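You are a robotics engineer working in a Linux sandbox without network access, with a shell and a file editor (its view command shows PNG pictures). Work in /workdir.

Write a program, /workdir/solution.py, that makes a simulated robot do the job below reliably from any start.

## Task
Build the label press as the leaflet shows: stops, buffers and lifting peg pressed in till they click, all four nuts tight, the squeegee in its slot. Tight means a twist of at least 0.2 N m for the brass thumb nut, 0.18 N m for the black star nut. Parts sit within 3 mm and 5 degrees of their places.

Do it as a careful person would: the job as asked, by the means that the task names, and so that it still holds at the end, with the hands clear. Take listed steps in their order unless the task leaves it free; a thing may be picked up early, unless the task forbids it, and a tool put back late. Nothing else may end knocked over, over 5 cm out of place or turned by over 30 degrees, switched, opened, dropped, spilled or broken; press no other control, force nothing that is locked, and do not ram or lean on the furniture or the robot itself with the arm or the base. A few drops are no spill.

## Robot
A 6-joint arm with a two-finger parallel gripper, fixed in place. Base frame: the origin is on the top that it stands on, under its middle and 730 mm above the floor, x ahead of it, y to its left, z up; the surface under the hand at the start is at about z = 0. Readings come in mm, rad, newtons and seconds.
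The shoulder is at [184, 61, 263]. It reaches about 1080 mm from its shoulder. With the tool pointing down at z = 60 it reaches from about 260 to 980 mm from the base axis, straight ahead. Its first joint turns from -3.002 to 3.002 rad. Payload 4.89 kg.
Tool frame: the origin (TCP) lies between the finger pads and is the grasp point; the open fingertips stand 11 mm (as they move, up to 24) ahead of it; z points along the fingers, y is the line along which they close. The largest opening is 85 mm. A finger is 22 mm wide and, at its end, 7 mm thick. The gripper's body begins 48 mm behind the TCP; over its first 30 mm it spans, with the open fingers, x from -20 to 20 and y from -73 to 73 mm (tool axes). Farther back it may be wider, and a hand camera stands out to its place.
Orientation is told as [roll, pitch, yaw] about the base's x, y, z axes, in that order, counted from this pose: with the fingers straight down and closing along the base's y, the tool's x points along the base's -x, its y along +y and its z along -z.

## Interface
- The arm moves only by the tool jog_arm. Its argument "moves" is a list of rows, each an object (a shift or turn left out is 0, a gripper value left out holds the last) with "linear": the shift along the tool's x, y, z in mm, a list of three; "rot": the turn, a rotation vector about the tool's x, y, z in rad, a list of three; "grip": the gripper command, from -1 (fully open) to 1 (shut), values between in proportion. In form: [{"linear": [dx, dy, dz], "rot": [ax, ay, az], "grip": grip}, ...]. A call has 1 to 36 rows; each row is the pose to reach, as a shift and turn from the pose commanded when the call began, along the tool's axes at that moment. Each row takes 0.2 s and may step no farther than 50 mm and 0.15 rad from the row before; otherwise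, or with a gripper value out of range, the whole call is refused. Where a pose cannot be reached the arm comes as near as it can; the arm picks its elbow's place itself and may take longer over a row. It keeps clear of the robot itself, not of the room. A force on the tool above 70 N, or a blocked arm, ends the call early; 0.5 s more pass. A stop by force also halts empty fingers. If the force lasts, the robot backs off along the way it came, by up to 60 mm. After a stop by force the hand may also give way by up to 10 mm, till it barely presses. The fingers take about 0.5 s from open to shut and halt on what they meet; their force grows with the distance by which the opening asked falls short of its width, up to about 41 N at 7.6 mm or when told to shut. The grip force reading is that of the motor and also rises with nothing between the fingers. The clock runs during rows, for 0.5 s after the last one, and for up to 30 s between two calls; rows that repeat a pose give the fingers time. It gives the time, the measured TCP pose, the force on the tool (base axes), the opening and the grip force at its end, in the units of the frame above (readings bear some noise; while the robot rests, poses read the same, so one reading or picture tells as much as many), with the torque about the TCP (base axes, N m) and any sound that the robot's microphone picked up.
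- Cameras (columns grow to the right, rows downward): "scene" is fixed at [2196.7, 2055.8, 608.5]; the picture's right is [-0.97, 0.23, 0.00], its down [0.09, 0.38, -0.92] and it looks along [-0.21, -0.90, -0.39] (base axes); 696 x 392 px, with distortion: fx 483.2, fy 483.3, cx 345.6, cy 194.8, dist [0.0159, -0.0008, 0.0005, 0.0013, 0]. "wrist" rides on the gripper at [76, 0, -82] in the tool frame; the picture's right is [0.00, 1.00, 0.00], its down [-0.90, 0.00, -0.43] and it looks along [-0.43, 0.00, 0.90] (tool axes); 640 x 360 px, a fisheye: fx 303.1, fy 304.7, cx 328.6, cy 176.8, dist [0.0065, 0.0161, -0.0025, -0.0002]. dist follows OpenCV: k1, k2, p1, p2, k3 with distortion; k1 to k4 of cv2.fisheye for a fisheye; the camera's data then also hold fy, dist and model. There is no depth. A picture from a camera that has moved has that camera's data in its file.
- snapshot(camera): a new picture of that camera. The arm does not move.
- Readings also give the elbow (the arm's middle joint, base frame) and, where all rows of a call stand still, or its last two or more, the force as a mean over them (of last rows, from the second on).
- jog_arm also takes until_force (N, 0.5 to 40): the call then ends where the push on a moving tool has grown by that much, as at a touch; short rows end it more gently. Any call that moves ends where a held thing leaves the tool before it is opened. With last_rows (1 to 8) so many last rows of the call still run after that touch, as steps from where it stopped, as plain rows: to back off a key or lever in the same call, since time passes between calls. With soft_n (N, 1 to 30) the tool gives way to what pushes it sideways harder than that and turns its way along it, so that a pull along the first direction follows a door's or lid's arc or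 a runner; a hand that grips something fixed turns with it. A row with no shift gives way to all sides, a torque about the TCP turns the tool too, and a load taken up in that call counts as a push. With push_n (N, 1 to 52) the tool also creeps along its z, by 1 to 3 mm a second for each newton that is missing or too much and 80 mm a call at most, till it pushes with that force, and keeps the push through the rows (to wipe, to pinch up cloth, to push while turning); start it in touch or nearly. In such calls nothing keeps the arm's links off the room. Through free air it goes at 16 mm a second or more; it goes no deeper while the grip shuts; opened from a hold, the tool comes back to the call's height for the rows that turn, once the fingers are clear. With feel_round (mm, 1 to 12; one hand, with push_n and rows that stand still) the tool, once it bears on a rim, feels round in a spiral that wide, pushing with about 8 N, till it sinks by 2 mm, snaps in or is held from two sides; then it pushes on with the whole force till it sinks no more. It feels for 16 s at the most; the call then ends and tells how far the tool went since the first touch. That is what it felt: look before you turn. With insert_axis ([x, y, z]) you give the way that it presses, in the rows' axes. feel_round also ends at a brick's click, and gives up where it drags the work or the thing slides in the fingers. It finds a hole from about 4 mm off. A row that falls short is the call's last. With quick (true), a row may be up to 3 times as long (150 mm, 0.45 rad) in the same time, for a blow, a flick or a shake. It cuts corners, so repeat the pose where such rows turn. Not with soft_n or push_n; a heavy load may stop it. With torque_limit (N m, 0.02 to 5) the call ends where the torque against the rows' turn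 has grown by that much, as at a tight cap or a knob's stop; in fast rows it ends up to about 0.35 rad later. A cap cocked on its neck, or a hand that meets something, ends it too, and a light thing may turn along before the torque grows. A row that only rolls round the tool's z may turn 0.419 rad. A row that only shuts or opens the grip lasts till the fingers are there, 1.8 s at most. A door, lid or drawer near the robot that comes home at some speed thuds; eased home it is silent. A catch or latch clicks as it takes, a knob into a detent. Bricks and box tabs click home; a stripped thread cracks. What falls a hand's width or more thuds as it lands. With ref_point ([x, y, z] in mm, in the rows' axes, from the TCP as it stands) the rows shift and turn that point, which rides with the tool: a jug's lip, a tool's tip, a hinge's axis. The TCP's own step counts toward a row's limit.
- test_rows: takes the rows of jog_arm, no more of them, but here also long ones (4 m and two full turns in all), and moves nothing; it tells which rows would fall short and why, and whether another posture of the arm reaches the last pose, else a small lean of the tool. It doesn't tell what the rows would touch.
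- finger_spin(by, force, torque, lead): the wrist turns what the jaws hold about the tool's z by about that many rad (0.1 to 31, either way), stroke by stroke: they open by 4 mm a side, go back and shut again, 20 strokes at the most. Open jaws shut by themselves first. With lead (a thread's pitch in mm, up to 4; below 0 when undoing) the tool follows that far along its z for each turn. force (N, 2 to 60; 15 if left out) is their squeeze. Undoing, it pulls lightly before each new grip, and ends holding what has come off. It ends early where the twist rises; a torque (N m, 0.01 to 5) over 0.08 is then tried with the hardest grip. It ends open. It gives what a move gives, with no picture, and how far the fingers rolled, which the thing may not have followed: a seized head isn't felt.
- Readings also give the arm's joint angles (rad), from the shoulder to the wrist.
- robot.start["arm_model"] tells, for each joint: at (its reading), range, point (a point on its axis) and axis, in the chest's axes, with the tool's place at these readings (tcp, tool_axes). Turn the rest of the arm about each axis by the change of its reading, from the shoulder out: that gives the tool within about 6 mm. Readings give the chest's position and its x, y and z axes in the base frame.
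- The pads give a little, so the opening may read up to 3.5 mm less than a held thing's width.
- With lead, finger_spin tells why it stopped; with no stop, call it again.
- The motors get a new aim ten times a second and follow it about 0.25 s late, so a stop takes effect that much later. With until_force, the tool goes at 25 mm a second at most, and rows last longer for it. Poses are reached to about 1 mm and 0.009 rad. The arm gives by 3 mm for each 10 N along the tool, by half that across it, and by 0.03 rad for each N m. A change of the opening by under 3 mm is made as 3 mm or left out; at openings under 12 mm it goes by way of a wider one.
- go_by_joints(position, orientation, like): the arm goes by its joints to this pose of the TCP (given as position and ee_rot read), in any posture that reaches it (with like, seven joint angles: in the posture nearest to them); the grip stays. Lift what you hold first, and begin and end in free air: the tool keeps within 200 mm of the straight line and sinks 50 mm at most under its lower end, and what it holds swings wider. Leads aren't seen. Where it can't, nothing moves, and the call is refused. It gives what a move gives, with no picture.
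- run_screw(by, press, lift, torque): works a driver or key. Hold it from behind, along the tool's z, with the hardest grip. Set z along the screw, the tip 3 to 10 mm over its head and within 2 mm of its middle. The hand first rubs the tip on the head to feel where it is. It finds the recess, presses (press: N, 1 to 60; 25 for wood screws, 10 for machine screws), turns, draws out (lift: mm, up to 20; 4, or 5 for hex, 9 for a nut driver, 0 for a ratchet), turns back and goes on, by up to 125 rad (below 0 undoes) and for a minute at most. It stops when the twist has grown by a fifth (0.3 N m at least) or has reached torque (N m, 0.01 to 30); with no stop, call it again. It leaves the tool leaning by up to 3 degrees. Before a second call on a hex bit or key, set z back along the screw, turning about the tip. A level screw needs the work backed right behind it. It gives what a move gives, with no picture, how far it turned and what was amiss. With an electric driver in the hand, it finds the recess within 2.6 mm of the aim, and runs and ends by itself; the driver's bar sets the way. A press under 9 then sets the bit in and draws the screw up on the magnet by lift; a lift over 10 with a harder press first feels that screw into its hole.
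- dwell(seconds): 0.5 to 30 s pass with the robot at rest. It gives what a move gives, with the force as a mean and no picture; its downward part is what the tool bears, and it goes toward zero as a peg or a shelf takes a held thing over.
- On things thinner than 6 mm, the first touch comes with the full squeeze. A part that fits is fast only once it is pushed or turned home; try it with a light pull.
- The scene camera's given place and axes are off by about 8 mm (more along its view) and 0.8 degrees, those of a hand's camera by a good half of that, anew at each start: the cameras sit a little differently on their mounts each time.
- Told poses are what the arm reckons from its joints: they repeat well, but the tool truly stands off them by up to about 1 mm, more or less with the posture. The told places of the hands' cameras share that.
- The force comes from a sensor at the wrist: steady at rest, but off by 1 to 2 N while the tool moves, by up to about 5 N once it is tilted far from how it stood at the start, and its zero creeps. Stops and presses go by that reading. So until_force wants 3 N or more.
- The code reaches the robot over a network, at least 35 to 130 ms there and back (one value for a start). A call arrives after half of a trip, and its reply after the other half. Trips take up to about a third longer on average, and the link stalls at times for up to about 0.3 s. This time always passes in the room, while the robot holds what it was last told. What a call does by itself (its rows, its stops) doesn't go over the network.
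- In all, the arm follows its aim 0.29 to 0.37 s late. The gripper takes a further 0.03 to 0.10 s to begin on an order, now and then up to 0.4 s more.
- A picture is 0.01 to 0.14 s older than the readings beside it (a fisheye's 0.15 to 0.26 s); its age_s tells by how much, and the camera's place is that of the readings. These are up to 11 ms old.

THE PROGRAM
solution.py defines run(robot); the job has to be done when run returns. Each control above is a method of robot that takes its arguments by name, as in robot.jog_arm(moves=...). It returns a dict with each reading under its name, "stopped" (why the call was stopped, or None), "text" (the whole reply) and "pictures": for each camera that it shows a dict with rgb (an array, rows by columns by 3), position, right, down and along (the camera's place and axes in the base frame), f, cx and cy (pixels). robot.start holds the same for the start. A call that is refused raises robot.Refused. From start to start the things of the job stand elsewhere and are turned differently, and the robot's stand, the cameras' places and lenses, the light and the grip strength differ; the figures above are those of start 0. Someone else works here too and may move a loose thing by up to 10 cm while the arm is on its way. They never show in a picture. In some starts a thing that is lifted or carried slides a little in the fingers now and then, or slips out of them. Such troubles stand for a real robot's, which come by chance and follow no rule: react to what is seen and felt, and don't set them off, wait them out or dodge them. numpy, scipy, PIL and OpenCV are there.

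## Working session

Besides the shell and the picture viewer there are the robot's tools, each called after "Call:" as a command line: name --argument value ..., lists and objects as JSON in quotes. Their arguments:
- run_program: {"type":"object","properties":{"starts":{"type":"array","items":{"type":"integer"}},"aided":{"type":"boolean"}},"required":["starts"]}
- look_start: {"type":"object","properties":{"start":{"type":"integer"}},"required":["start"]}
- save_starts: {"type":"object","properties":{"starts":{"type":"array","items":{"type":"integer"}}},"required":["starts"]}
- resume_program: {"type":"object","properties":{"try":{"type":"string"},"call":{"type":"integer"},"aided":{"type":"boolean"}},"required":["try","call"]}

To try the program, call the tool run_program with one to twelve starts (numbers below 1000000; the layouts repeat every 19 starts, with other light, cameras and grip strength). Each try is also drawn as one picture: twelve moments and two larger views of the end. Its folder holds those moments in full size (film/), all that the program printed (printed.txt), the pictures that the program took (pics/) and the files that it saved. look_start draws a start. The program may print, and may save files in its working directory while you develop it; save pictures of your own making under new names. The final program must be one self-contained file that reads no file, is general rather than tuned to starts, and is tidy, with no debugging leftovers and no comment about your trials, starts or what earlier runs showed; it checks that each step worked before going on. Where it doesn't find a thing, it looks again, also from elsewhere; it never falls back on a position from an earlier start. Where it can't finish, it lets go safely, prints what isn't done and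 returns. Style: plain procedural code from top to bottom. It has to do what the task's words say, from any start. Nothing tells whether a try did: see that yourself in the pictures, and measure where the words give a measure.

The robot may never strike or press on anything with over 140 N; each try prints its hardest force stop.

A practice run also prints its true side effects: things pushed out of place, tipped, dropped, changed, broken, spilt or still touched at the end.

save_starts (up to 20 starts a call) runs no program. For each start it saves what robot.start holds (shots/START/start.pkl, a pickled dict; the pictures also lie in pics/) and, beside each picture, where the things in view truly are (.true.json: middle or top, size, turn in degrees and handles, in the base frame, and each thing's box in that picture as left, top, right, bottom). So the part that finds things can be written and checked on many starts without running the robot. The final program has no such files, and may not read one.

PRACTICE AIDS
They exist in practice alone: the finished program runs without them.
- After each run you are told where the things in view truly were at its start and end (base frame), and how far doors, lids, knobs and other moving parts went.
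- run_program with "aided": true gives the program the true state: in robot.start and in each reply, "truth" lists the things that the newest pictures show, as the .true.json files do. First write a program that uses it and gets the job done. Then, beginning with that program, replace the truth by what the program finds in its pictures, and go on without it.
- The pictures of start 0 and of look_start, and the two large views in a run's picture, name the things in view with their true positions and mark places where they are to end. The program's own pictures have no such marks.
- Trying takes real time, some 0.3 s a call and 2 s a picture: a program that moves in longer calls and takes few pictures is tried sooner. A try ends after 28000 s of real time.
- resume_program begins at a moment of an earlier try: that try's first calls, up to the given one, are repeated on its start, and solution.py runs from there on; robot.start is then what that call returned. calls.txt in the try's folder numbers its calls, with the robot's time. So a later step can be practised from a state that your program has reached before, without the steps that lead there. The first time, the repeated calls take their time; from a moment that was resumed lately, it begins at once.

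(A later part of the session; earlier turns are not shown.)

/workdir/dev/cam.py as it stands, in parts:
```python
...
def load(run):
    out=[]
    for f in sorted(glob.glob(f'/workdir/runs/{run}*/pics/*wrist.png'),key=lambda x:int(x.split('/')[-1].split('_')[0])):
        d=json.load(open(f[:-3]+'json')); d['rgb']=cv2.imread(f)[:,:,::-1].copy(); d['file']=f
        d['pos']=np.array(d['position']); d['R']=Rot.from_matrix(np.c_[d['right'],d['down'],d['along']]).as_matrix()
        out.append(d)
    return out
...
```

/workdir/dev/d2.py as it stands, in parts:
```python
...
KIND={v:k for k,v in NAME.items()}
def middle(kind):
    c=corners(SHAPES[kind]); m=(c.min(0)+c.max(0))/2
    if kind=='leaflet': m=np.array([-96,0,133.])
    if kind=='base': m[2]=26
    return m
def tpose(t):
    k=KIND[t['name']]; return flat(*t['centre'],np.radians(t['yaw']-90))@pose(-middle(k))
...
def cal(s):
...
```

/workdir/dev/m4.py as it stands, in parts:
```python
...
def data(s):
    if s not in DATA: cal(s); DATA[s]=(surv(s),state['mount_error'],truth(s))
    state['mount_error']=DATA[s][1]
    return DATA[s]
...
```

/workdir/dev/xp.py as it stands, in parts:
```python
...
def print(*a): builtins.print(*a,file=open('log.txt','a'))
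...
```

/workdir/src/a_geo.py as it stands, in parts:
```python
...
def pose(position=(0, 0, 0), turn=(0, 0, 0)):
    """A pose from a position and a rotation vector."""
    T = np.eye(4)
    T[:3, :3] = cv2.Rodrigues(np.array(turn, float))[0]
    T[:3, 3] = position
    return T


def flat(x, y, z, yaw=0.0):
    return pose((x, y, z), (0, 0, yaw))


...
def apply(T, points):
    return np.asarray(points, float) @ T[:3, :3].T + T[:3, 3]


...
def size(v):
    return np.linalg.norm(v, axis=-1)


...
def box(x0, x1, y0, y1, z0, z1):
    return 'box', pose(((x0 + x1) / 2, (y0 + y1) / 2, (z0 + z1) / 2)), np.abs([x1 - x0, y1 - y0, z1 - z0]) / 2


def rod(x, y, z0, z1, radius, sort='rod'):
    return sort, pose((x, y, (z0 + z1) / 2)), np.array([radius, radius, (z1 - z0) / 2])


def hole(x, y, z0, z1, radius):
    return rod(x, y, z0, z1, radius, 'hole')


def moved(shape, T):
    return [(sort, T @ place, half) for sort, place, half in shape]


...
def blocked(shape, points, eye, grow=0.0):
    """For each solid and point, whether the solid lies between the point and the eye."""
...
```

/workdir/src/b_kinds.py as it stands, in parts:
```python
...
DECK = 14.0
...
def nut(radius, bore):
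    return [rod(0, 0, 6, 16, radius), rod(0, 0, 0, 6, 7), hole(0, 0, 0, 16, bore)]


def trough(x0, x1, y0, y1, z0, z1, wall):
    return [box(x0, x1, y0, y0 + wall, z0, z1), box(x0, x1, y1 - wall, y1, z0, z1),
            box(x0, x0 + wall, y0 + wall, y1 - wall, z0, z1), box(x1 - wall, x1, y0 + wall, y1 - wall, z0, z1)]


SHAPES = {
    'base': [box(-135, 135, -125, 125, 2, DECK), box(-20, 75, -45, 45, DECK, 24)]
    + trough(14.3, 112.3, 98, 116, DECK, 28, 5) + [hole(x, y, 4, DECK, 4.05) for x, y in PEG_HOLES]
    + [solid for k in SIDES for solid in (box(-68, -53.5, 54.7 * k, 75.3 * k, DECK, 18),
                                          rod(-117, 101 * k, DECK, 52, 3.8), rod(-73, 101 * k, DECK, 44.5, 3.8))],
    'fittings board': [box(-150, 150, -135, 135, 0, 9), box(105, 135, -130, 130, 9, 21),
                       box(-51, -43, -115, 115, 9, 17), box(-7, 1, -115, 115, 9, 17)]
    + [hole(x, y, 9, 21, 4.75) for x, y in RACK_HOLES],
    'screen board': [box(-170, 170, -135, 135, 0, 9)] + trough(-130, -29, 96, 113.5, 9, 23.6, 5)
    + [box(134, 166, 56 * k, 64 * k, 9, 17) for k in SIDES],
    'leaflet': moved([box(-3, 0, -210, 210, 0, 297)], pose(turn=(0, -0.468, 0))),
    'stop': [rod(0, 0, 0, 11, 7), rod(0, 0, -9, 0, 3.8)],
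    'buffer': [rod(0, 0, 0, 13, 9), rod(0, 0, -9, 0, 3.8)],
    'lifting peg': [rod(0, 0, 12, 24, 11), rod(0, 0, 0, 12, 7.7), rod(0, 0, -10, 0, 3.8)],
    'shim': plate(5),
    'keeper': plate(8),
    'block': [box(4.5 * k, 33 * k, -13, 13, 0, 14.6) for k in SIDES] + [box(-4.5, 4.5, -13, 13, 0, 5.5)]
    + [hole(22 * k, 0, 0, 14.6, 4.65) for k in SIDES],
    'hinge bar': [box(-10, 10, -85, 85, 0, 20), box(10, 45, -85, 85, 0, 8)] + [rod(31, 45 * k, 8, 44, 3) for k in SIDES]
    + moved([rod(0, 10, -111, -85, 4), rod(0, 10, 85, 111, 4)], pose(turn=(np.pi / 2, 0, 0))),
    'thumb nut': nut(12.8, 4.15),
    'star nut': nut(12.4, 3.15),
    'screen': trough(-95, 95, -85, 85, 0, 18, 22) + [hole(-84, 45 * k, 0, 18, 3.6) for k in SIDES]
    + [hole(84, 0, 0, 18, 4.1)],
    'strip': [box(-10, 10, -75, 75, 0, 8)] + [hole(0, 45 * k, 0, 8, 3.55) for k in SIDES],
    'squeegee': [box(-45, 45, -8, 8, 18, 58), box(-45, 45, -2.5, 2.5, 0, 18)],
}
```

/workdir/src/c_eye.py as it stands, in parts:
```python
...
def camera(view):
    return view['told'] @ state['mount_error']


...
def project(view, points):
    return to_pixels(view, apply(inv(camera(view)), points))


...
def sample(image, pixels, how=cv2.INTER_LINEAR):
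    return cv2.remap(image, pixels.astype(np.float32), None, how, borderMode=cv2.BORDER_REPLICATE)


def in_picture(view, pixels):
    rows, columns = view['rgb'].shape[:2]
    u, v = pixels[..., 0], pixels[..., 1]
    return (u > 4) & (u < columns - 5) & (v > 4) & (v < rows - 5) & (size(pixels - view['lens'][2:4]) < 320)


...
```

View /workdir/dev/v.png

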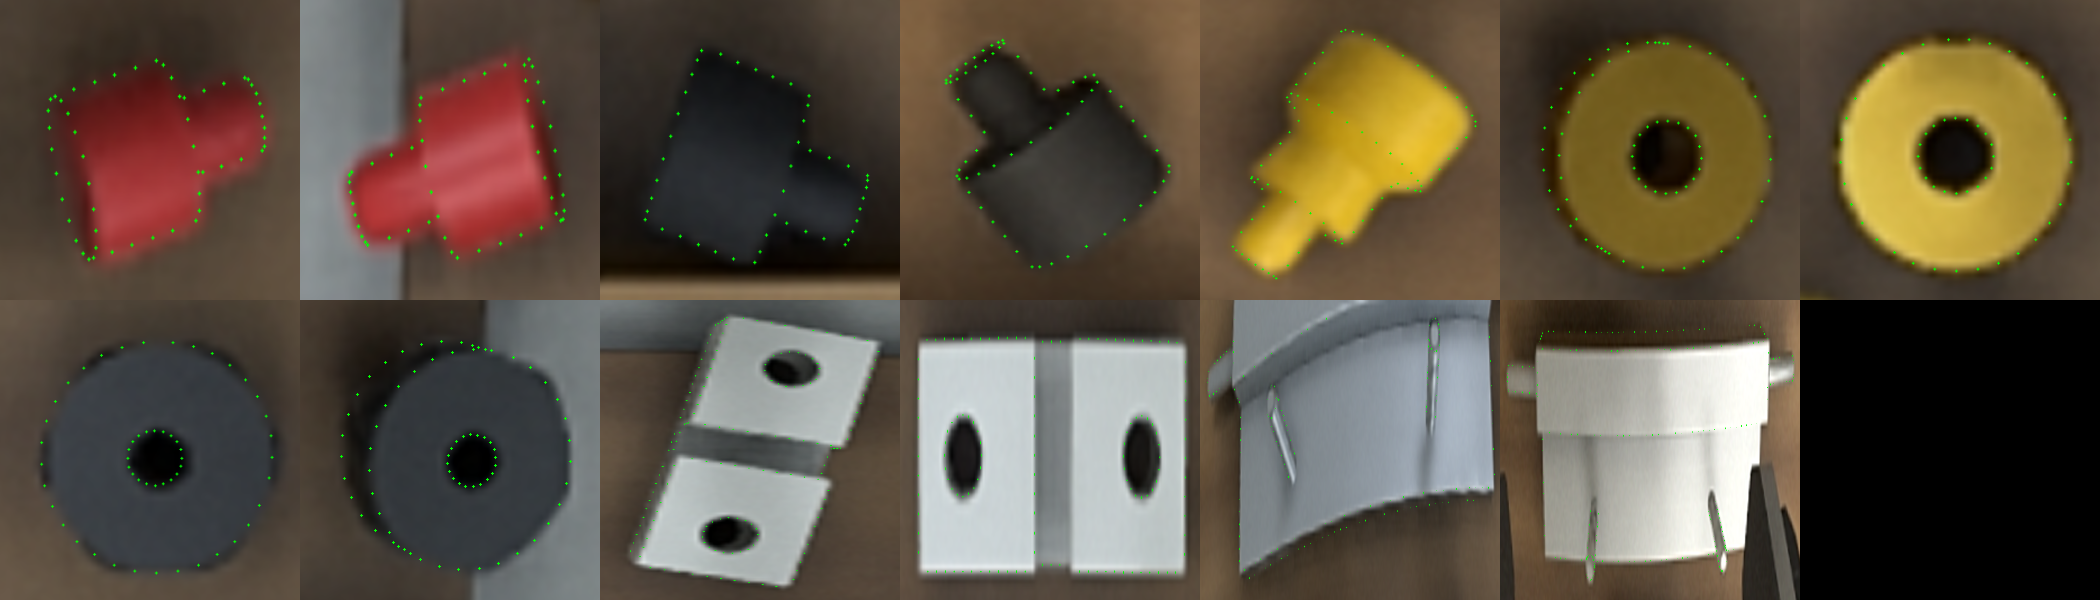

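```bash
cd /workdir/dev; python3 - <<'E'
s=open('../src/b_kinds.py').read()
s=s.replace("def trough(x0, x1, y0, y1, z0, z1, wall):\n    return [box(x0, x1, y0, y0 + wall, z0, z1), box(x0, x1, y1 - wall, y1, z0, z1),\n            box(x0, x0 + wall, y0 + wall, y1 - wall, z0, z1), box(x1 - wall, x1, y0 + wall, y1 - wall, z0, z1)]",
"def trough(x0, x1, y0, y1, z0, z1, wall, end):\n    return [box(x0, x1, y0, y0 + wall, z0, z1), box(x0, x1, y1 - wall, y1, z0, z1),\n            box(x0, x0 + end, y0 + wall, y1 - wall, z0, z1), box(x1 - end, x1, y0 + wall, y1 - wall, z0, z1)]")
s=s.replace("trough(14.3, 112.3, 98, 116, DECK, 28, 5)","trough(14, 116, 98, 116, DECK, 28, 5.2, 4)").replace("box(-68, -53.5, 54.7 * k, 75.3 * k, DECK, 18)","box(-68, -54, 55 * k, 75 * k, DECK, 18.5)")
s=s.replace("rod(-117, 101 * k, DECK, 52, 3.8), rod(-73, 101 * k, DECK, 44.5, 3.8)","rod(-117, 101 * k, DECK, 51.2, 3.8), rod(-73, 101 * k, DECK, 45, 3.5)")
s=s.replace("trough(-130, -29, 96, 113.5, 9, 23.6, 5)","trough(-131, -29, 96, 114, 9, 23, 5.2, 4)").replace("trough(-95, 95, -85, 85, 0, 18, 22)","trough(-95, 95, -85, 85, 0, 18, 22, 22)")
s=s.replace("rod(0, 0, -9, 0, 3.8)],\n    'buffer': [rod(0, 0, 0, 13, 9), rod(0, 0, -9, 0, 3.8)]","rod(0, 0, -8.7, 0, 3.6)],\n    'buffer': [rod(0, 0, 0, 12.7, 9), rod(0, 0, -8.7, 0, 3.7)]")
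s=s.replace("[rod(0, 0, 12, 24, 11), rod(0, 0, 0, 12, 7.7), rod(0, 0, -10, 0, 3.8)]","[rod(0, 0, 12.5, 23.7, 11), rod(0, 0, 0, 12.5, 7.6), rod(0, 0, -9.5, 0, 3.8)]")
s=s.replace("14.6","14.8").replace("0, 5.5)]","0, 6)]").replace("4.65","4.6").replace("nut(12.8, 4.15)","nut(12.7, 4.1)").replace("nut(12.4, 3.15)","nut(12.6, 3.1)").replace("hole(x, y, 9, 21, 4.75)","hole(x, y, 9, 21, 4.6)")
s=s.replace("box(-10, 10, -85, 85, 0, 20), box(10, 45, -85, 85, 0, 8)] + [rod(31, 45 * k, 8, 44, 3)","box(-9.7, 9.7, -85, 85, 0, 19.7), box(9.7, 45, -85, 85, 0, 8)] + [rod(31, 45 * k, 8, 43.3, 3)").replace("rod(0, 10, -111, -85, 4), rod(0, 10, 85, 111, 4)","rod(0, 10.3, -110.5, -85, 3.6), rod(0, 10.3, 85, 110.5, 3.6)")
s=s.replace("[box(-45, 45, -8, 8, 18, 58), box(-45, 45, -2.5, 2.5, 0, 18)]","[box(-44.4, 44.4, -7.7, 7.7, 18.5, 57.4), box(-45, 45, -2.6, 2.6, 0, 18.5)]")
open('../src/b_kinds.py','w').write(s)
E
cat > gt.py <<'E'
from m4 import *
def rest_pose(kind,yaw,x,y):
    r={'stop':(7,1,0),'buffer':(9,2,0),'lifting peg':(11,7,0.05)}[kind]
    return flat(x,y,9+r[0],yaw)@pose(turn=(0,np.pi/2+r[2],0))@pose((0,0,-r[1]))
def ground_truth(s):
    f=f'/workdir/dev/gt_{s}.pkl'
    V,me,TT=data(s)
    try: return pickle.load(open(f,'rb'))
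    except FileNotFoundError: pass
    out=[]
    for t in TT:
        k=KIND.get(t['name'])
        if k is None or any(k==a and size(apply(T,middle(k))-t['centre'])<8 for a,T,q in out): continue
        views=[V[i] for i in ((3,4,5,6,7) if t['centre'][1]>-300 else (1,16,17,18,19))] if k!='base' else V[8:11]
        c=[]
        if k in('stop','buffer','lifting peg') and t['tilt']>45:
            for a in range(4):
                T=rest_pose(k,np.radians(t['yaw'])+a*np.pi/2,*t['centre'][:2]); c.append(fit(views,SHAPES[k],T,[1,3,3,.3,.1,1e-4],reaches=(5,3,2)))
        elif k=='strip' and t['tilt'] not in(0,180):
            for a in range(8):
                T=flat(*t['centre'],np.radians(t['yaw']-90))@pose(turn=np.radians(t['tilt'])*np.array([np.cos(a*np.pi/4),np.sin(a*np.pi/4),0]))@pose((0,0,-4)); c.append(fit(views,SHAPES[k],T,[3,3,3,.1,.1,.1],reaches=(5,3,2)))
        elif k=='leaflet': c.append((tpose(t),1))
        else: c.append(fit(views,SHAPES[k],tpose(t),[3,3,.5,1e-4,1e-4,.05],reaches=(4,2)))
        T,q=max(c,key=lambda a:a[1]); out.append((k,T,q))
    pickle.dump(out,open(f,'wb')); return out
if __name__=='__main__':
    S={}
    PT={'base':[(x,y,14) for x in(-100,-50,90) for y in(-50,0,40) if not(x==-50 and y!=0)],'fittings board':[(-25,y,9) for y in(-60,0,60)]+[(-140,y,9) for y in range(-100,101,25)],'shim':[(x,y,5) for x in(-10,0,10) for y in(-7,7)],'keeper':[(x,y,8) for x in(-10,0,10) for y in(-7,7)],'block':[(x,y,14.8) for x in(-12,12) for y in(-7,7)],
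    'thumb nut':[(8,0,16),(-8,0,16),(0,8,16),(0,-8,16)],'hinge bar':[(0,y,20) for y in(-60,0,60)]+[(25,y,8) for y in(-70,0,70)],'screen':[(x,y,18) for x in(-50,0,50) for y in(-74,74)],'strip':[(0,y,8) for y in(-60,-20,20,60)],'squeegee':[(x,0,57) for x in(-30,0,30)],'stop':[(0,0,11)],'buffer':[(0,0,12)],'lifting peg':[(0,0,23)]}
    PT['star nut']=PT['thumb nut']
    for s in range(19):
        V,me,TT=data(s); G=ground_truth(s)
        print(s,len(G),[(k,round(q,2)) for k,T,q in G if q<0.55])
        B=cal(s); P=apply(B,[(x,y,0) for x in(-100,0,100) for y in(-140,140)]); white=np.median(sample(V[2]['rgb'],project(V[2],P)[None])[0],0); white/=white.mean()
        S.setdefault('WB',[]).append((s,0,white*100,100))
        for i in (1,3,4,5,6,7,8,16,17,18,19):
            v=V[i]; ref=np.median(v['rgb'].mean(2)); allsh=[so for k,T,q in G for so in moved(SHAPES[k],T)]
            items=[(k,apply(T,PT[k] if abs(T[2,2])>.7 or k not in('stop','buffer','lifting peg') else [(0,0,4 if k!='lifting peg' else 17)])) for k,T,q in G if k in PT]
            items+=[('mesh',apply(T,[(x,y,1) for x in(-55,55) for y in(-40,0,40)])) for k,T,q in G if k=='screen']+[('table',P)]+[('rack',apply(T,[(110,y,21) for y in(-88,0,88)])) for k,T,q in G if k=='fittings board']
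            for k,p in items:
                px=project(v,p); ok=in_picture(v,px)&~blocked(v['fingers'],p,camera(v)[:3,3],5).any(0)&(size(px-(328,180))<230)
                for c in sample(cv2.blur(v['rgb'],(3,3)),px[None])[0][ok]: S.setdefault(k,[]).append((s,i,c/white,ref))
    pickle.dump(S,open('col.pkl','wb'))
    for k,L in S.items():
        c=np.array([l[2] for l in L]); ref=np.array([l[3] for l in L]); hsv=cv2.cvtColor((c/255).astype(np.float32)[None],cv2.COLOR_RGB2HSV)[0]
        h=(hsv[:,0]+30)%360-30; pc=lambda a:np.percentile(a,[1,10,50,90,99])
        print(f'{k:15s}{len(L):5d} H',pc(h).round(),'S',pc(hsv[:,1]),'V',pc(hsv[:,2]),'V/ref',pc(hsv[:,2]*255/ref))
E
python3 gt.py
```

```text
0 22 [('lifting peg', 0.32)]
1 21 [('keeper', 0.48), ('shim', 0.44), ('keeper', 0.52), ('squeegee', 0.45), ('stop', 0.45), ('buffer', 0.48), ('screen board', 0.42)]
2 22 [('shim', 0.53), ('shim', 0.48), ('keeper', 0.55), ('stop', 0.51)]
3 22 []
4 22 [('squeegee', 0.53), ('screen board', 0.45)]
5 20 [('screen board', 0.5)]
6 24 []
7 23 [('squeegee', 0.53), ('screen board', 0.46)]
8 22 [('keeper', 0.53), ('shim', 0.49), ('fittings board', 0.51)]
9 22 [('squeegee', 0.53), ('screen board', 0.53)]
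10 22 [('shim', 0.55), ('keeper', 0.53), ('buffer', 0.53), ('screen board', 0.44)]
11 23 []
12 22 [('lifting peg', 0.41)]
13 24 [('shim', 0.45), ('keeper', 0.45), ('shim', 0.48), ('keeper', 0.46), ('buffer', 0.44), ('lifting peg', 0.54), ('fittings board', 0.49)]
14 21 []
15 23 [('fittings board', 0.5), ('screen board', 0.45)]
16 20 [('screen board', 0.48)]
17 23 []
18 23 [('shim', 0.48), ('keeper', 0.46), ('shim', 0.31), ('keeper', 0.49), ('screen', 0.52), ('squeegee', 0.51), ('stop', 0.51), ('star nut', 0.43), ('star nut', 0.54), ('fittings board', 0.4), ('screen board', 0.32)]
WB                19 H [ 34.  42.  66. 182. 193.] S [0.03 0.04 0.07 0.11 0.16] V [0.4  0.4  0.4  0.41 0.42] V/ref [1.01 1.02 1.03 1.05 1.07]
base             457 H [156. 159. 161. 164. 166.] S [0.23 0.25 0.3  0.34 0.36] V [0.32 0.37 0.45 0.52 0.56] V/ref [0.72 0.81 1.07 1.18 1.24]
hinge bar        277 H [  2. 218. 228. 236. 284.] S [0.01 0.03 0.05 0.08 0.12] V [0.48 0.54 0.7  0.98 1.04] V/ref [0.97 1.08 1.48 2.12 2.36]
screen           402 H [31. 32. 33. 34. 35.] S [0.38 0.41 0.44 0.48 0.51] V [0.48 0.56 0.66 0.77 0.82] V/ref [1.06 1.15 1.34 1.65 1.84]
squeegee         222 H [25. 25. 26. 27. 28.] S [0.41 0.43 0.46 0.53 0.55] V [0.45 0.5  0.66 0.78 0.86] V/ref [1.08 1.16 1.36 1.61 1.71]
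mesh             444 H [259. 270. 272. 274. 275.] S [0.16 0.38 0.42 0.44 0.46] V [0.33 0.39 0.49 0.6  0.85] V/ref [0.74 0.82 1.   1.35 1.85]
table            388 H [-26.  -1. 160. 262. 325.] S [0.   0.   0.01 0.05 0.48] V [0.39 0.48 0.59 0.7  0.78] V/ref [0.84 1.04 1.37 1.65 1.75]
shim             919 H [218. 219. 221. 222. 222.] S [0.49 0.52 0.6  0.69 0.71] V [0.49 0.57 0.73 0.89 0.97] V/ref [1.37 1.48 1.87 2.08 2.15]
block            448 H [-25.   5. 190. 285. 323.] S [0.   0.01 0.02 0.06 0.1 ] V [0.62 0.7  0.87 1.01 1.05] V/ref [1.6  1.75 2.14 2.36 2.43]
keeper           794 H [  2. 216. 226. 234. 254.] S [0.02 0.05 0.07 0.09 0.16] V [0.41 0.51 0.81 1.02 1.1 ] V/ref [1.24 1.32 2.01 2.44 2.64]
stop             152 H [-2. -1. -0.  0.  1.] S [0.56 0.58 0.63 0.7  0.75] V [0.48 0.61 0.74 0.88 0.94] V/ref [1.36 1.57 1.87 2.08 2.21]
buffer            98 H [213. 222. 232. 248. 267.] S [0.04 0.05 0.07 0.09 0.11] V [0.05 0.15 0.21 0.26 0.28] V/ref [0.15 0.4  0.51 0.6  0.66]
thumb nut        488 H [ 41.  42.  44.  57. 144.] S [0.05 0.38 0.67 0.75 0.77] V [0.41 0.51 0.82 0.98 1.03] V/ref [1.13 1.3  2.13 2.49 2.67]
star nut         292 H [198. 218. 228. 240. 267.] S [0.03 0.06 0.07 0.1  0.11] V [0.16 0.21 0.26 0.34 0.4 ] V/ref [0.5  0.54 0.66 0.82 0.89]
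lifting peg       15 H [46. 46. 47. 48. 49.] S [0.6  0.67 0.73 0.79 0.8 ] V [0.54 0.77 0.86 0.96 1.01] V/ref [1.63 1.9  2.09 2.25 2.41]
strip            134 H [19. 20. 22. 23. 24.] S [0.56 0.6  0.67 0.73 0.75] V [0.41 0.65 0.77 0.9  0.98] V/ref [0.74 1.29 1.51 1.77 1.96]
fittings board   436 H [ 19.  23.  26.  28. 209.] S [0.01 0.29 0.35 0.4  0.42] V [0.24 0.29 0.39 0.5  0.83] V/ref [0.62 0.71 0.94 1.13 1.97]
rack              83 H [29. 30. 32. 33. 34.] S [0.38 0.41 0.44 0.46 0.47] V [0.48 0.54 0.65 0.78 0.82] V/ref [1.32 1.4  1.6  1.8  1.9 ]
```

```bash
cd /workdir; ls -la . src dev | head -100; wc -l src/*.py dev/*.py
```

```text
.:
total 36
drwxr-xr-x  8 agent agent 4096 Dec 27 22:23 .
drwxr-xr-x 22 root  root  4096 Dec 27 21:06 ..
drwxr-xr-x  3 agent agent 4096 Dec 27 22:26 dev
drwxr-xr-x  2 agent agent 4096 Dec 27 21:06 pics
drwxr-xr-x 34 agent agent 4096 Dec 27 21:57 runs
drwxr-xr-x 21 agent agent 4096 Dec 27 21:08 shots
-rw-r--r--  1 agent agent 1764 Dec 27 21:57 solution.py
drwxr-xr-x  2 agent agent 4096 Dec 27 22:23 src
drwxr-xr-x  3 agent agent 4096 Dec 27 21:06 start0

dev:
total 17524
drwxr-xr-x 3 agent agent    4096 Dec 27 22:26 .
drwxr-xr-x 8 agent agent    4096 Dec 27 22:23 ..
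drwxr-xr-x 2 agent agent    4096 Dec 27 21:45 __pycache__
-rw-r--r-- 1 agent agent    1516 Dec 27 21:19 ba1.py
-rw-r--r-- 1 agent agent     984 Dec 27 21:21 ba2.py
-rw-r--r-- 1 agent agent     440 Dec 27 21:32 cal.pkl
-rw-r--r-- 1 agent agent     224 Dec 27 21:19 cal0.npy
-rw-r--r-- 1 agent agent     176 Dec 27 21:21 cal14.npy
-rw-r--r-- 1 agent agent     440 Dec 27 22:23 cal_0.pkl
-rw-r--r-- 1 agent agent     440 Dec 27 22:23 cal_1.pkl
-rw-r--r-- 1 agent agent     440 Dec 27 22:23 cal_10.pkl
-rw-r--r-- 1 agent agent     440 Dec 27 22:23 cal_11.pkl
-rw-r--r-- 1 agent agent     440 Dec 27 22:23 cal_12.pkl
-rw-r--r-- 1 agent agent     440 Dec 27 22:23 cal_13.pkl
-rw-r--r-- 1 agent agent     440 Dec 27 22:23 cal_14.pkl
-rw-r--r-- 1 agent agent     440 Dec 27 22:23 cal_15.pkl
-rw-r--r-- 1 agent agent     440 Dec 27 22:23 cal_16.pkl
-rw-r--r-- 1 agent agent     440 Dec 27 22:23 cal_17.pkl
-rw-r--r-- 1 agent agent     440 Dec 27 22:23 cal_18.pkl
-rw-r--r-- 1 agent agent     440 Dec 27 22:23 cal_2.pkl
-rw-r--r-- 1 agent agent     440 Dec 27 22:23 cal_3.pkl
-rw-r--r-- 1 agent agent     440 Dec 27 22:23 cal_4.pkl
-rw-r--r-- 1 agent agent     440 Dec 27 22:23 cal_5.pkl
-rw-r--r-- 1 agent agent     440 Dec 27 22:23 cal_6.pkl
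-rw-r--r-- 1 agent agent     440 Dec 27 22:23 cal_7.pkl
-rw-r--r-- 1 agent agent     440 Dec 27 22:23 cal_8.pkl
-rw-r--r-- 1 agent agent     440 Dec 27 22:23 cal_9.pkl
-rw-r--r-- 1 agent agent    2773 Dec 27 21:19 cam.py
-rw-r--r-- 1 agent agent  329760 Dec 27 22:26 col.pkl
-rw-r--r-- 1 agent agent    4910 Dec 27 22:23 d2.py
-rw-r--r-- 1 agent agent    3472 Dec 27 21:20 dv.py
-rw-r--r-- 1 agent agent    1047 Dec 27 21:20 g1.py
-rw-r--r-- 1 agent agent     747 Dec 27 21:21 g2.py
-rw-r--r-- 1 agent agent    2170 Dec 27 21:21 g3.py
-rw-r--r-- 1 agent agent    3200 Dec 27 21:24 g4.py
-rw-r--r-- 1 agent agent    3754 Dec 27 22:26 gt.py
-rw-r--r-- 1 agent agent    4039 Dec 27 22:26 gt_0.pkl
-rw-r--r-- 1 agent agent    3855 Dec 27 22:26 gt_1.pkl
-rw-r--r-- 1 agent agent    4028 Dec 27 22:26 gt_10.pkl
-rw-r--r-- 1 agent agent    4216 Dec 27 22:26 gt_11.pkl
-rw-r--r-- 1 agent agent    4042 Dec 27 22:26 gt_12.pkl
-rw-r--r-- 1 agent agent    4401 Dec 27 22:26 gt_13.pkl
-rw-r--r-- 1 agent agent    3854 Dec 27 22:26 gt_14.pkl
-rw-r--r-- 1 agent agent    4227 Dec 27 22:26 gt_15.pkl
-rw-r--r-- 1 agent agent    3673 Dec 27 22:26 gt_16.pkl
-rw-r--r-- 1 agent agent    4216 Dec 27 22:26 gt_17.pkl
-rw-r--r-- 1 agent agent    4227 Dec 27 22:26 gt_18.pkl
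-rw-r--r-- 1 agent agent    4043 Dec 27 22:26 gt_2.pkl
-rw-r--r-- 1 agent agent    4039 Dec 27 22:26 gt_3.pkl
-rw-r--r-- 1 agent agent    4043 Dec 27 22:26 gt_4.pkl
-rw-r--r-- 1 agent agent    3681 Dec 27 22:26 gt_5.pkl
-rw-r--r-- 1 agent agent    4401 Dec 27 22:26 gt_6.pkl
-rw-r--r-- 1 agent agent    4213 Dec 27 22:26 gt_7.pkl
-rw-r--r-- 1 agent agent    4043 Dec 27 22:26 gt_8.pkl
-rw-r--r-- 1 agent agent    4043 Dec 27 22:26 gt_9.pkl
-rw-r--r-- 1 agent agent 2069007 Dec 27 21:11 leaf0.png
-rw-r--r-- 1 agent agent 2033102 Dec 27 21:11 leaf1.png
-rw-r--r-- 1 agent agent  879045 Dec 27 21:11 leaf2.png
-rw-r--r-- 1 agent agent    1532 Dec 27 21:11 lib0.py
-rw-r--r-- 1 agent agent 2076011 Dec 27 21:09 m0.png
-rw-r--r-- 1 agent agent 1999559 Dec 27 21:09 m1.png
-rw-r--r-- 1 agent agent    1079 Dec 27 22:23 m1.py
-rw-r--r-- 1 agent agent 2057946 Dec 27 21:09 m2.png
-rw-r--r-- 1 agent agent     904 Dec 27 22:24 m2.py
-rw-r--r-- 1 agent agent  349070 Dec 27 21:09 m3.png
-rw-r--r-- 1 agent agent    1210 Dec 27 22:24 m3.py
-rw-r--r-- 1 agent agent    3292 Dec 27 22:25 m4.py
-rw-r--r-- 1 agent agent     256 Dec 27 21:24 me15.npy
-rw-r--r-- 1 agent agent    1042 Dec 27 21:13 mont.py
-rw-r--r-- 1 agent agent    4215 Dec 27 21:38 mot.py
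-rw-r--r-- 1 agent agent     217 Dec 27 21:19 o1.py
-rw-r--r-- 1 agent agent    1055 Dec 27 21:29 s1.py
-rw-r--r-- 1 agent agent     292 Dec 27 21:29 s2.py
-rw-r--r-- 1 agent agent     243 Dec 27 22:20 s3.py
-rw-r--r-- 1 agent agent    1329 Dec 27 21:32 shapes.py
-rw-r--r-- 1 agent agent     357 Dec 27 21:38 showlog.sh
-rw-r--r-- 1 agent agent   24509 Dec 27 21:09 truth_all.txt
-rw-r--r-- 1 agent agent     450 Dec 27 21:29 truths.py
-rw-r--r-- 1 agent agent 1044846 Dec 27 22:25 v.png
-rw-r--r-- 1 agent agent 2432809 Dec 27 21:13 v1.png
-rw-r--r-- 1 agent agent 2279239 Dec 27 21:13 v2.png
-rw-r--r-- 1 agent agent   12419 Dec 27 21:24 vis.py
-rw-r--r-- 1 agent agent    4712 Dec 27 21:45 xp.py

src:
total 28
  171 src/a_geo.py
   49 src/b_kinds.py
  163 src/c_eye.py
   34 dev/ba1.py
   17 dev/ba2.py
   49 dev/cam.py
   79 dev/d2.py
   68 dev/dv.py
   16 dev/g1.py
   13 dev/g2.py
   33 dev/g3.py
   44 dev/g4.py
   47 dev/gt.py
   35 dev/lib0.py
   13 dev/m1.py
   12 dev/m2.py
   19 dev/m3.py
   47 dev/m4.py
   18 dev/mont.py
  113 dev/mot.py
    7 dev/o1.py
   23 dev/s1.py
    8 dev/s2.py
    6 dev/s3.py
   17 dev/shapes.py
   11 dev/truths.py
  307 dev/vis.py
   72 dev/xp.py
 1491 total
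```

```bash
cd /workdir; cat src/a_geo.py src/b_kinds.py
```

```text
"""Build the label press with one arm, guided by the wrist camera and the force sensor.

Lengths are in mm, angles in rad, poses are 4 x 4 matrices in the robot's base frame. Things are found by their
colour and outline, measured by fitting their edges, and gripped in a way that leaves the hand and the arm clear
both where a part is taken and where it goes.
"""
import itertools

import cv2
import numpy as np
from scipy.spatial.transform import Rotation

X, Y, Z = np.eye(3)
state = {'mount_error': np.eye(4), 'white': np.ones(3)}


# ---------------------------------------------------------------- poses

def pose(position=(0, 0, 0), turn=(0, 0, 0)):
    """A pose from a position and a rotation vector."""
    T = np.eye(4)
    T[:3, :3] = cv2.Rodrigues(np.array(turn, float))[0]
    T[:3, 3] = position
    return T


def flat(x, y, z, yaw=0.0):
    return pose((x, y, z), (0, 0, yaw))


def shifted(T, shift):
    return pose(shift) @ T


def inv(T):
    U = np.eye(4)
    U[:3, :3] = T[:3, :3].T
    U[:3, 3] = -T[:3, :3].T @ T[:3, 3]
    return U


def apply(T, points):
    return np.asarray(points, float) @ T[:3, :3].T + T[:3, 3]


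def turn_of(T):
    return Rotation.from_matrix(T[:3, :3]).as_rotvec()


def yaw_of(T):
    return float(np.arctan2(T[1, 0], T[0, 0]))


def wrap(angle):
    return (angle + np.pi) % (2 * np.pi) - np.pi


def size(v):
    return np.linalg.norm(v, axis=-1)


def unit(v):
    return v / (size(v)[..., None] + 1e-12)


def swing(a, b):
    """The shortest turn that takes the direction a to the direction b."""
    axis = np.cross(a, b)
    return unit(axis) * np.arctan2(size(axis), a @ b)


def grid(*axes):
    return np.stack(np.meshgrid(*axes, indexing='ij'), -1).reshape(-1, len(axes)).astype(float)


# ---------------------------------------------------------------- shapes: lists of (sort, pose, half sizes)

def box(x0, x1, y0, y1, z0, z1):
    return 'box', pose(((x0 + x1) / 2, (y0 + y1) / 2, (z0 + z1) / 2)), np.abs([x1 - x0, y1 - y0, z1 - z0]) / 2


def rod(x, y, z0, z1, radius, sort='rod'):
    return sort, pose((x, y, (z0 + z1) / 2)), np.array([radius, radius, (z1 - z0) / 2])


def hole(x, y, z0, z1, radius):
    return rod(x, y, z0, z1, radius, 'hole')


def moved(shape, T):
    return [(sort, T @ place, half) for sort, place, half in shape]


def solids(shape):
    return [solid for solid in shape if solid[0] != 'hole']


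def unpack(shape):
    sorts, places, halves = zip(*shape)
    places = np.array(places)
    return np.array(sorts) != 'box', places[:, None, :3, 3], places[:, :3, :3], np.array(halves)[:, None]


def distance(shape, points):
    """The distance of each point from the shape, below zero inside it."""
    if not solids(shape):
        return np.full(len(points), 1e3)
    is_round, middles, axes, halves = unpack(solids(shape))
    p = np.abs((points - middles) @ axes)
    p[is_round, :, 0] = np.hypot(p[is_round, :, 0], p[is_round, :, 1])
    p[is_round, :, 1] = 0
    p -= halves
    return (size(np.maximum(p, 0)) + np.minimum(p.max(-1), 0)).min(0)


def near(shape, point, reach):
    """The solids of a shape that may come within reach of a point."""
    return [solid for solid in solids(shape) if size(solid[1][:3, 3] - point) - size(solid[2]) < reach]


def blocked(shape, points, eye, grow=0.0):
    """For each solid and point, whether the solid lies between the point and the eye."""
    is_round, middles, axes, halves = unpack(shape)
    start, step = (points - middles) @ axes, (eye - points) @ axes + 1e-9
    a, b = (-halves - grow - start) / step, (halves + grow - start) / step
    enter, leave = np.minimum(a, b).max(-1), np.maximum(a, b).min(-1)
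    p, q = start[is_round, :, :2], step[is_round, :, :2]
    qq, pq = (q * q).sum(-1), (p * q).sum(-1)
    root = np.sqrt(np.maximum(pq * pq - qq * ((p * p).sum(-1) - (halves[is_round, :, 0] + grow) ** 2), 0))
    enter[is_round] = np.maximum(enter[is_round], (-pq - root) / qq)
    leave[is_round] = np.minimum(leave[is_round], (-pq + root) / qq)
    return (enter < leave) & (leave > 0) & (enter < 1)


def hull(solid):
    """The corners of a box, or points round the two rims of a rod."""
    sort, place, half = solid
    if sort == 'box':
        return apply(place, grid((-1, 1), (-1, 1), (-1, 1)) * half)
    angle, end = grid(np.arange(16) * np.pi / 8, (-1, 1)).T
    return apply(place, np.c_[np.cos(angle), np.sin(angle), end] * half)


def corners(shape):
    return np.concatenate([hull(solid) for solid in solids(shape)])


def skin(shape, pitch):
    """Points on the faces of a shape's boxes."""
    points = []
    for _, place, half in shape:
        cloud = grid(*(np.linspace(-1, 1, int(np.ceil(2 * h / pitch)) + 1) for h in half))
        points.append(apply(place, cloud[np.abs(cloud).max(1) == 1] * half))
    return np.concatenate(points)


def fingertip(gap):
    """How far the fingertips stand ahead of the TCP at an opening."""
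    return float(np.interp(gap, [0, 17, 30, 43, 64, 85], [24.0, 24.1, 23.5, 21.9, 18.0, 11.0]))


def finger_shape(gap):
    """The two fingers in the tool's frame: first their ends, then the links behind them."""
    tip, h = fingertip(gap), gap / 2
    links = ((11, h, h + 7.5, 40, 0), (9, h + 4, h + 14, 60, 18), (14, h + 2, h + 27, 65, 34),
             (19, h - 8, h + 32, 70, 44))
    return [box(-half, half, side * inner, side * outer, tip - back, tip - front)
            for half, inner, outer, back, front in links for side in (-1, 1)]


HAND_BODY = [box(-21, 21, -73, 73, -80, -46), box(-39, 39, -45, 45, -145, -76), box(39, 96, -25, 25, -125, -68)]
from a_geo import *
# ---------------------------------------------------------------- the things of the job

DECK = 14.0
PEG_HOLES = [(-28, -25), (-28, 25), (30, -53), (104, -60), (104, 60)]
RACK_HOLES = [(120, 44 * k - 110) for k in range(6)]
SIDES = (-1, 1)


def plate(thickness):
    return [box(-33, 33, -13, 13, 0, thickness)] + [hole(22 * k, 0, 0, thickness, 4.6) for k in SIDES]


def nut(radius, bore):
    return [rod(0, 0, 6, 16, radius), rod(0, 0, 0, 6, 7), hole(0, 0, 0, 16, bore)]


def trough(x0, x1, y0, y1, z0, z1, wall, end):
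    return [box(x0, x1, y0, y0 + wall, z0, z1), box(x0, x1, y1 - wall, y1, z0, z1),
            box(x0, x0 + end, y0 + wall, y1 - wall, z0, z1), box(x1 - end, x1, y0 + wall, y1 - wall, z0, z1)]


SHAPES = {
    'base': [box(-135, 135, -125, 125, 2, DECK), box(-20, 75, -45, 45, DECK, 24)]
    + trough(14, 116, 98, 116, DECK, 28, 5.2, 4) + [hole(x, y, 4, DECK, 4.05) for x, y in PEG_HOLES]
    + [solid for k in SIDES for solid in (box(-68, -54, 55 * k, 75 * k, DECK, 18.5),
                                          rod(-117, 101 * k, DECK, 51.2, 3.8), rod(-73, 101 * k, DECK, 45, 3.5))],
    'fittings board': [box(-150, 150, -135, 135, 0, 9), box(105, 135, -130, 130, 9, 21),
                       box(-51, -43, -115, 115, 9, 17), box(-7, 1, -115, 115, 9, 17)]
    + [hole(x, y, 9, 21, 4.6) for x, y in RACK_HOLES],
    'screen board': [box(-170, 170, -135, 135, 0, 9)] + trough(-131, -29, 96, 114, 9, 23, 5.2, 4)
    + [box(134, 166, 56 * k, 64 * k, 9, 17) for k in SIDES],
    'leaflet': moved([box(-3, 0, -210, 210, 0, 297)], pose(turn=(0, -0.468, 0))),
    'stop': [rod(0, 0, 0, 11, 7), rod(0, 0, -8.7, 0, 3.6)],
    'buffer': [rod(0, 0, 0, 12.7, 9), rod(0, 0, -8.7, 0, 3.7)],
    'lifting peg': [rod(0, 0, 12.5, 23.7, 11), rod(0, 0, 0, 12.5, 7.6), rod(0, 0, -9.5, 0, 3.8)],
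    'shim': plate(5),
    'keeper': plate(8),
    'block': [box(4.5 * k, 33 * k, -13, 13, 0, 14.8) for k in SIDES] + [box(-4.5, 4.5, -13, 13, 0, 6)]
    + [hole(22 * k, 0, 0, 14.8, 4.6) for k in SIDES],
    'hinge bar': [box(-9.7, 9.7, -85, 85, 0, 19.7), box(9.7, 45, -85, 85, 0, 8)] + [rod(31, 45 * k, 8, 43.3, 3) for k in SIDES]
    + moved([rod(0, 10.3, -110.5, -85, 3.6), rod(0, 10.3, 85, 110.5, 3.6)], pose(turn=(np.pi / 2, 0, 0))),
    'thumb nut': nut(12.7, 4.1),
    'star nut': nut(12.6, 3.1),
    'screen': trough(-95, 95, -85, 85, 0, 18, 22, 22) + [hole(-84, 45 * k, 0, 18, 3.6) for k in SIDES]
    + [hole(84, 0, 0, 18, 4.1)],
    'strip': [box(-10, 10, -75, 75, 0, 8)] + [hole(0, 45 * k, 0, 8, 3.55) for k in SIDES],
    'squeegee': [box(-44.4, 44.4, -7.7, 7.7, 18.5, 57.4), box(-45, 45, -2.6, 2.6, 0, 18.5)],
}
```

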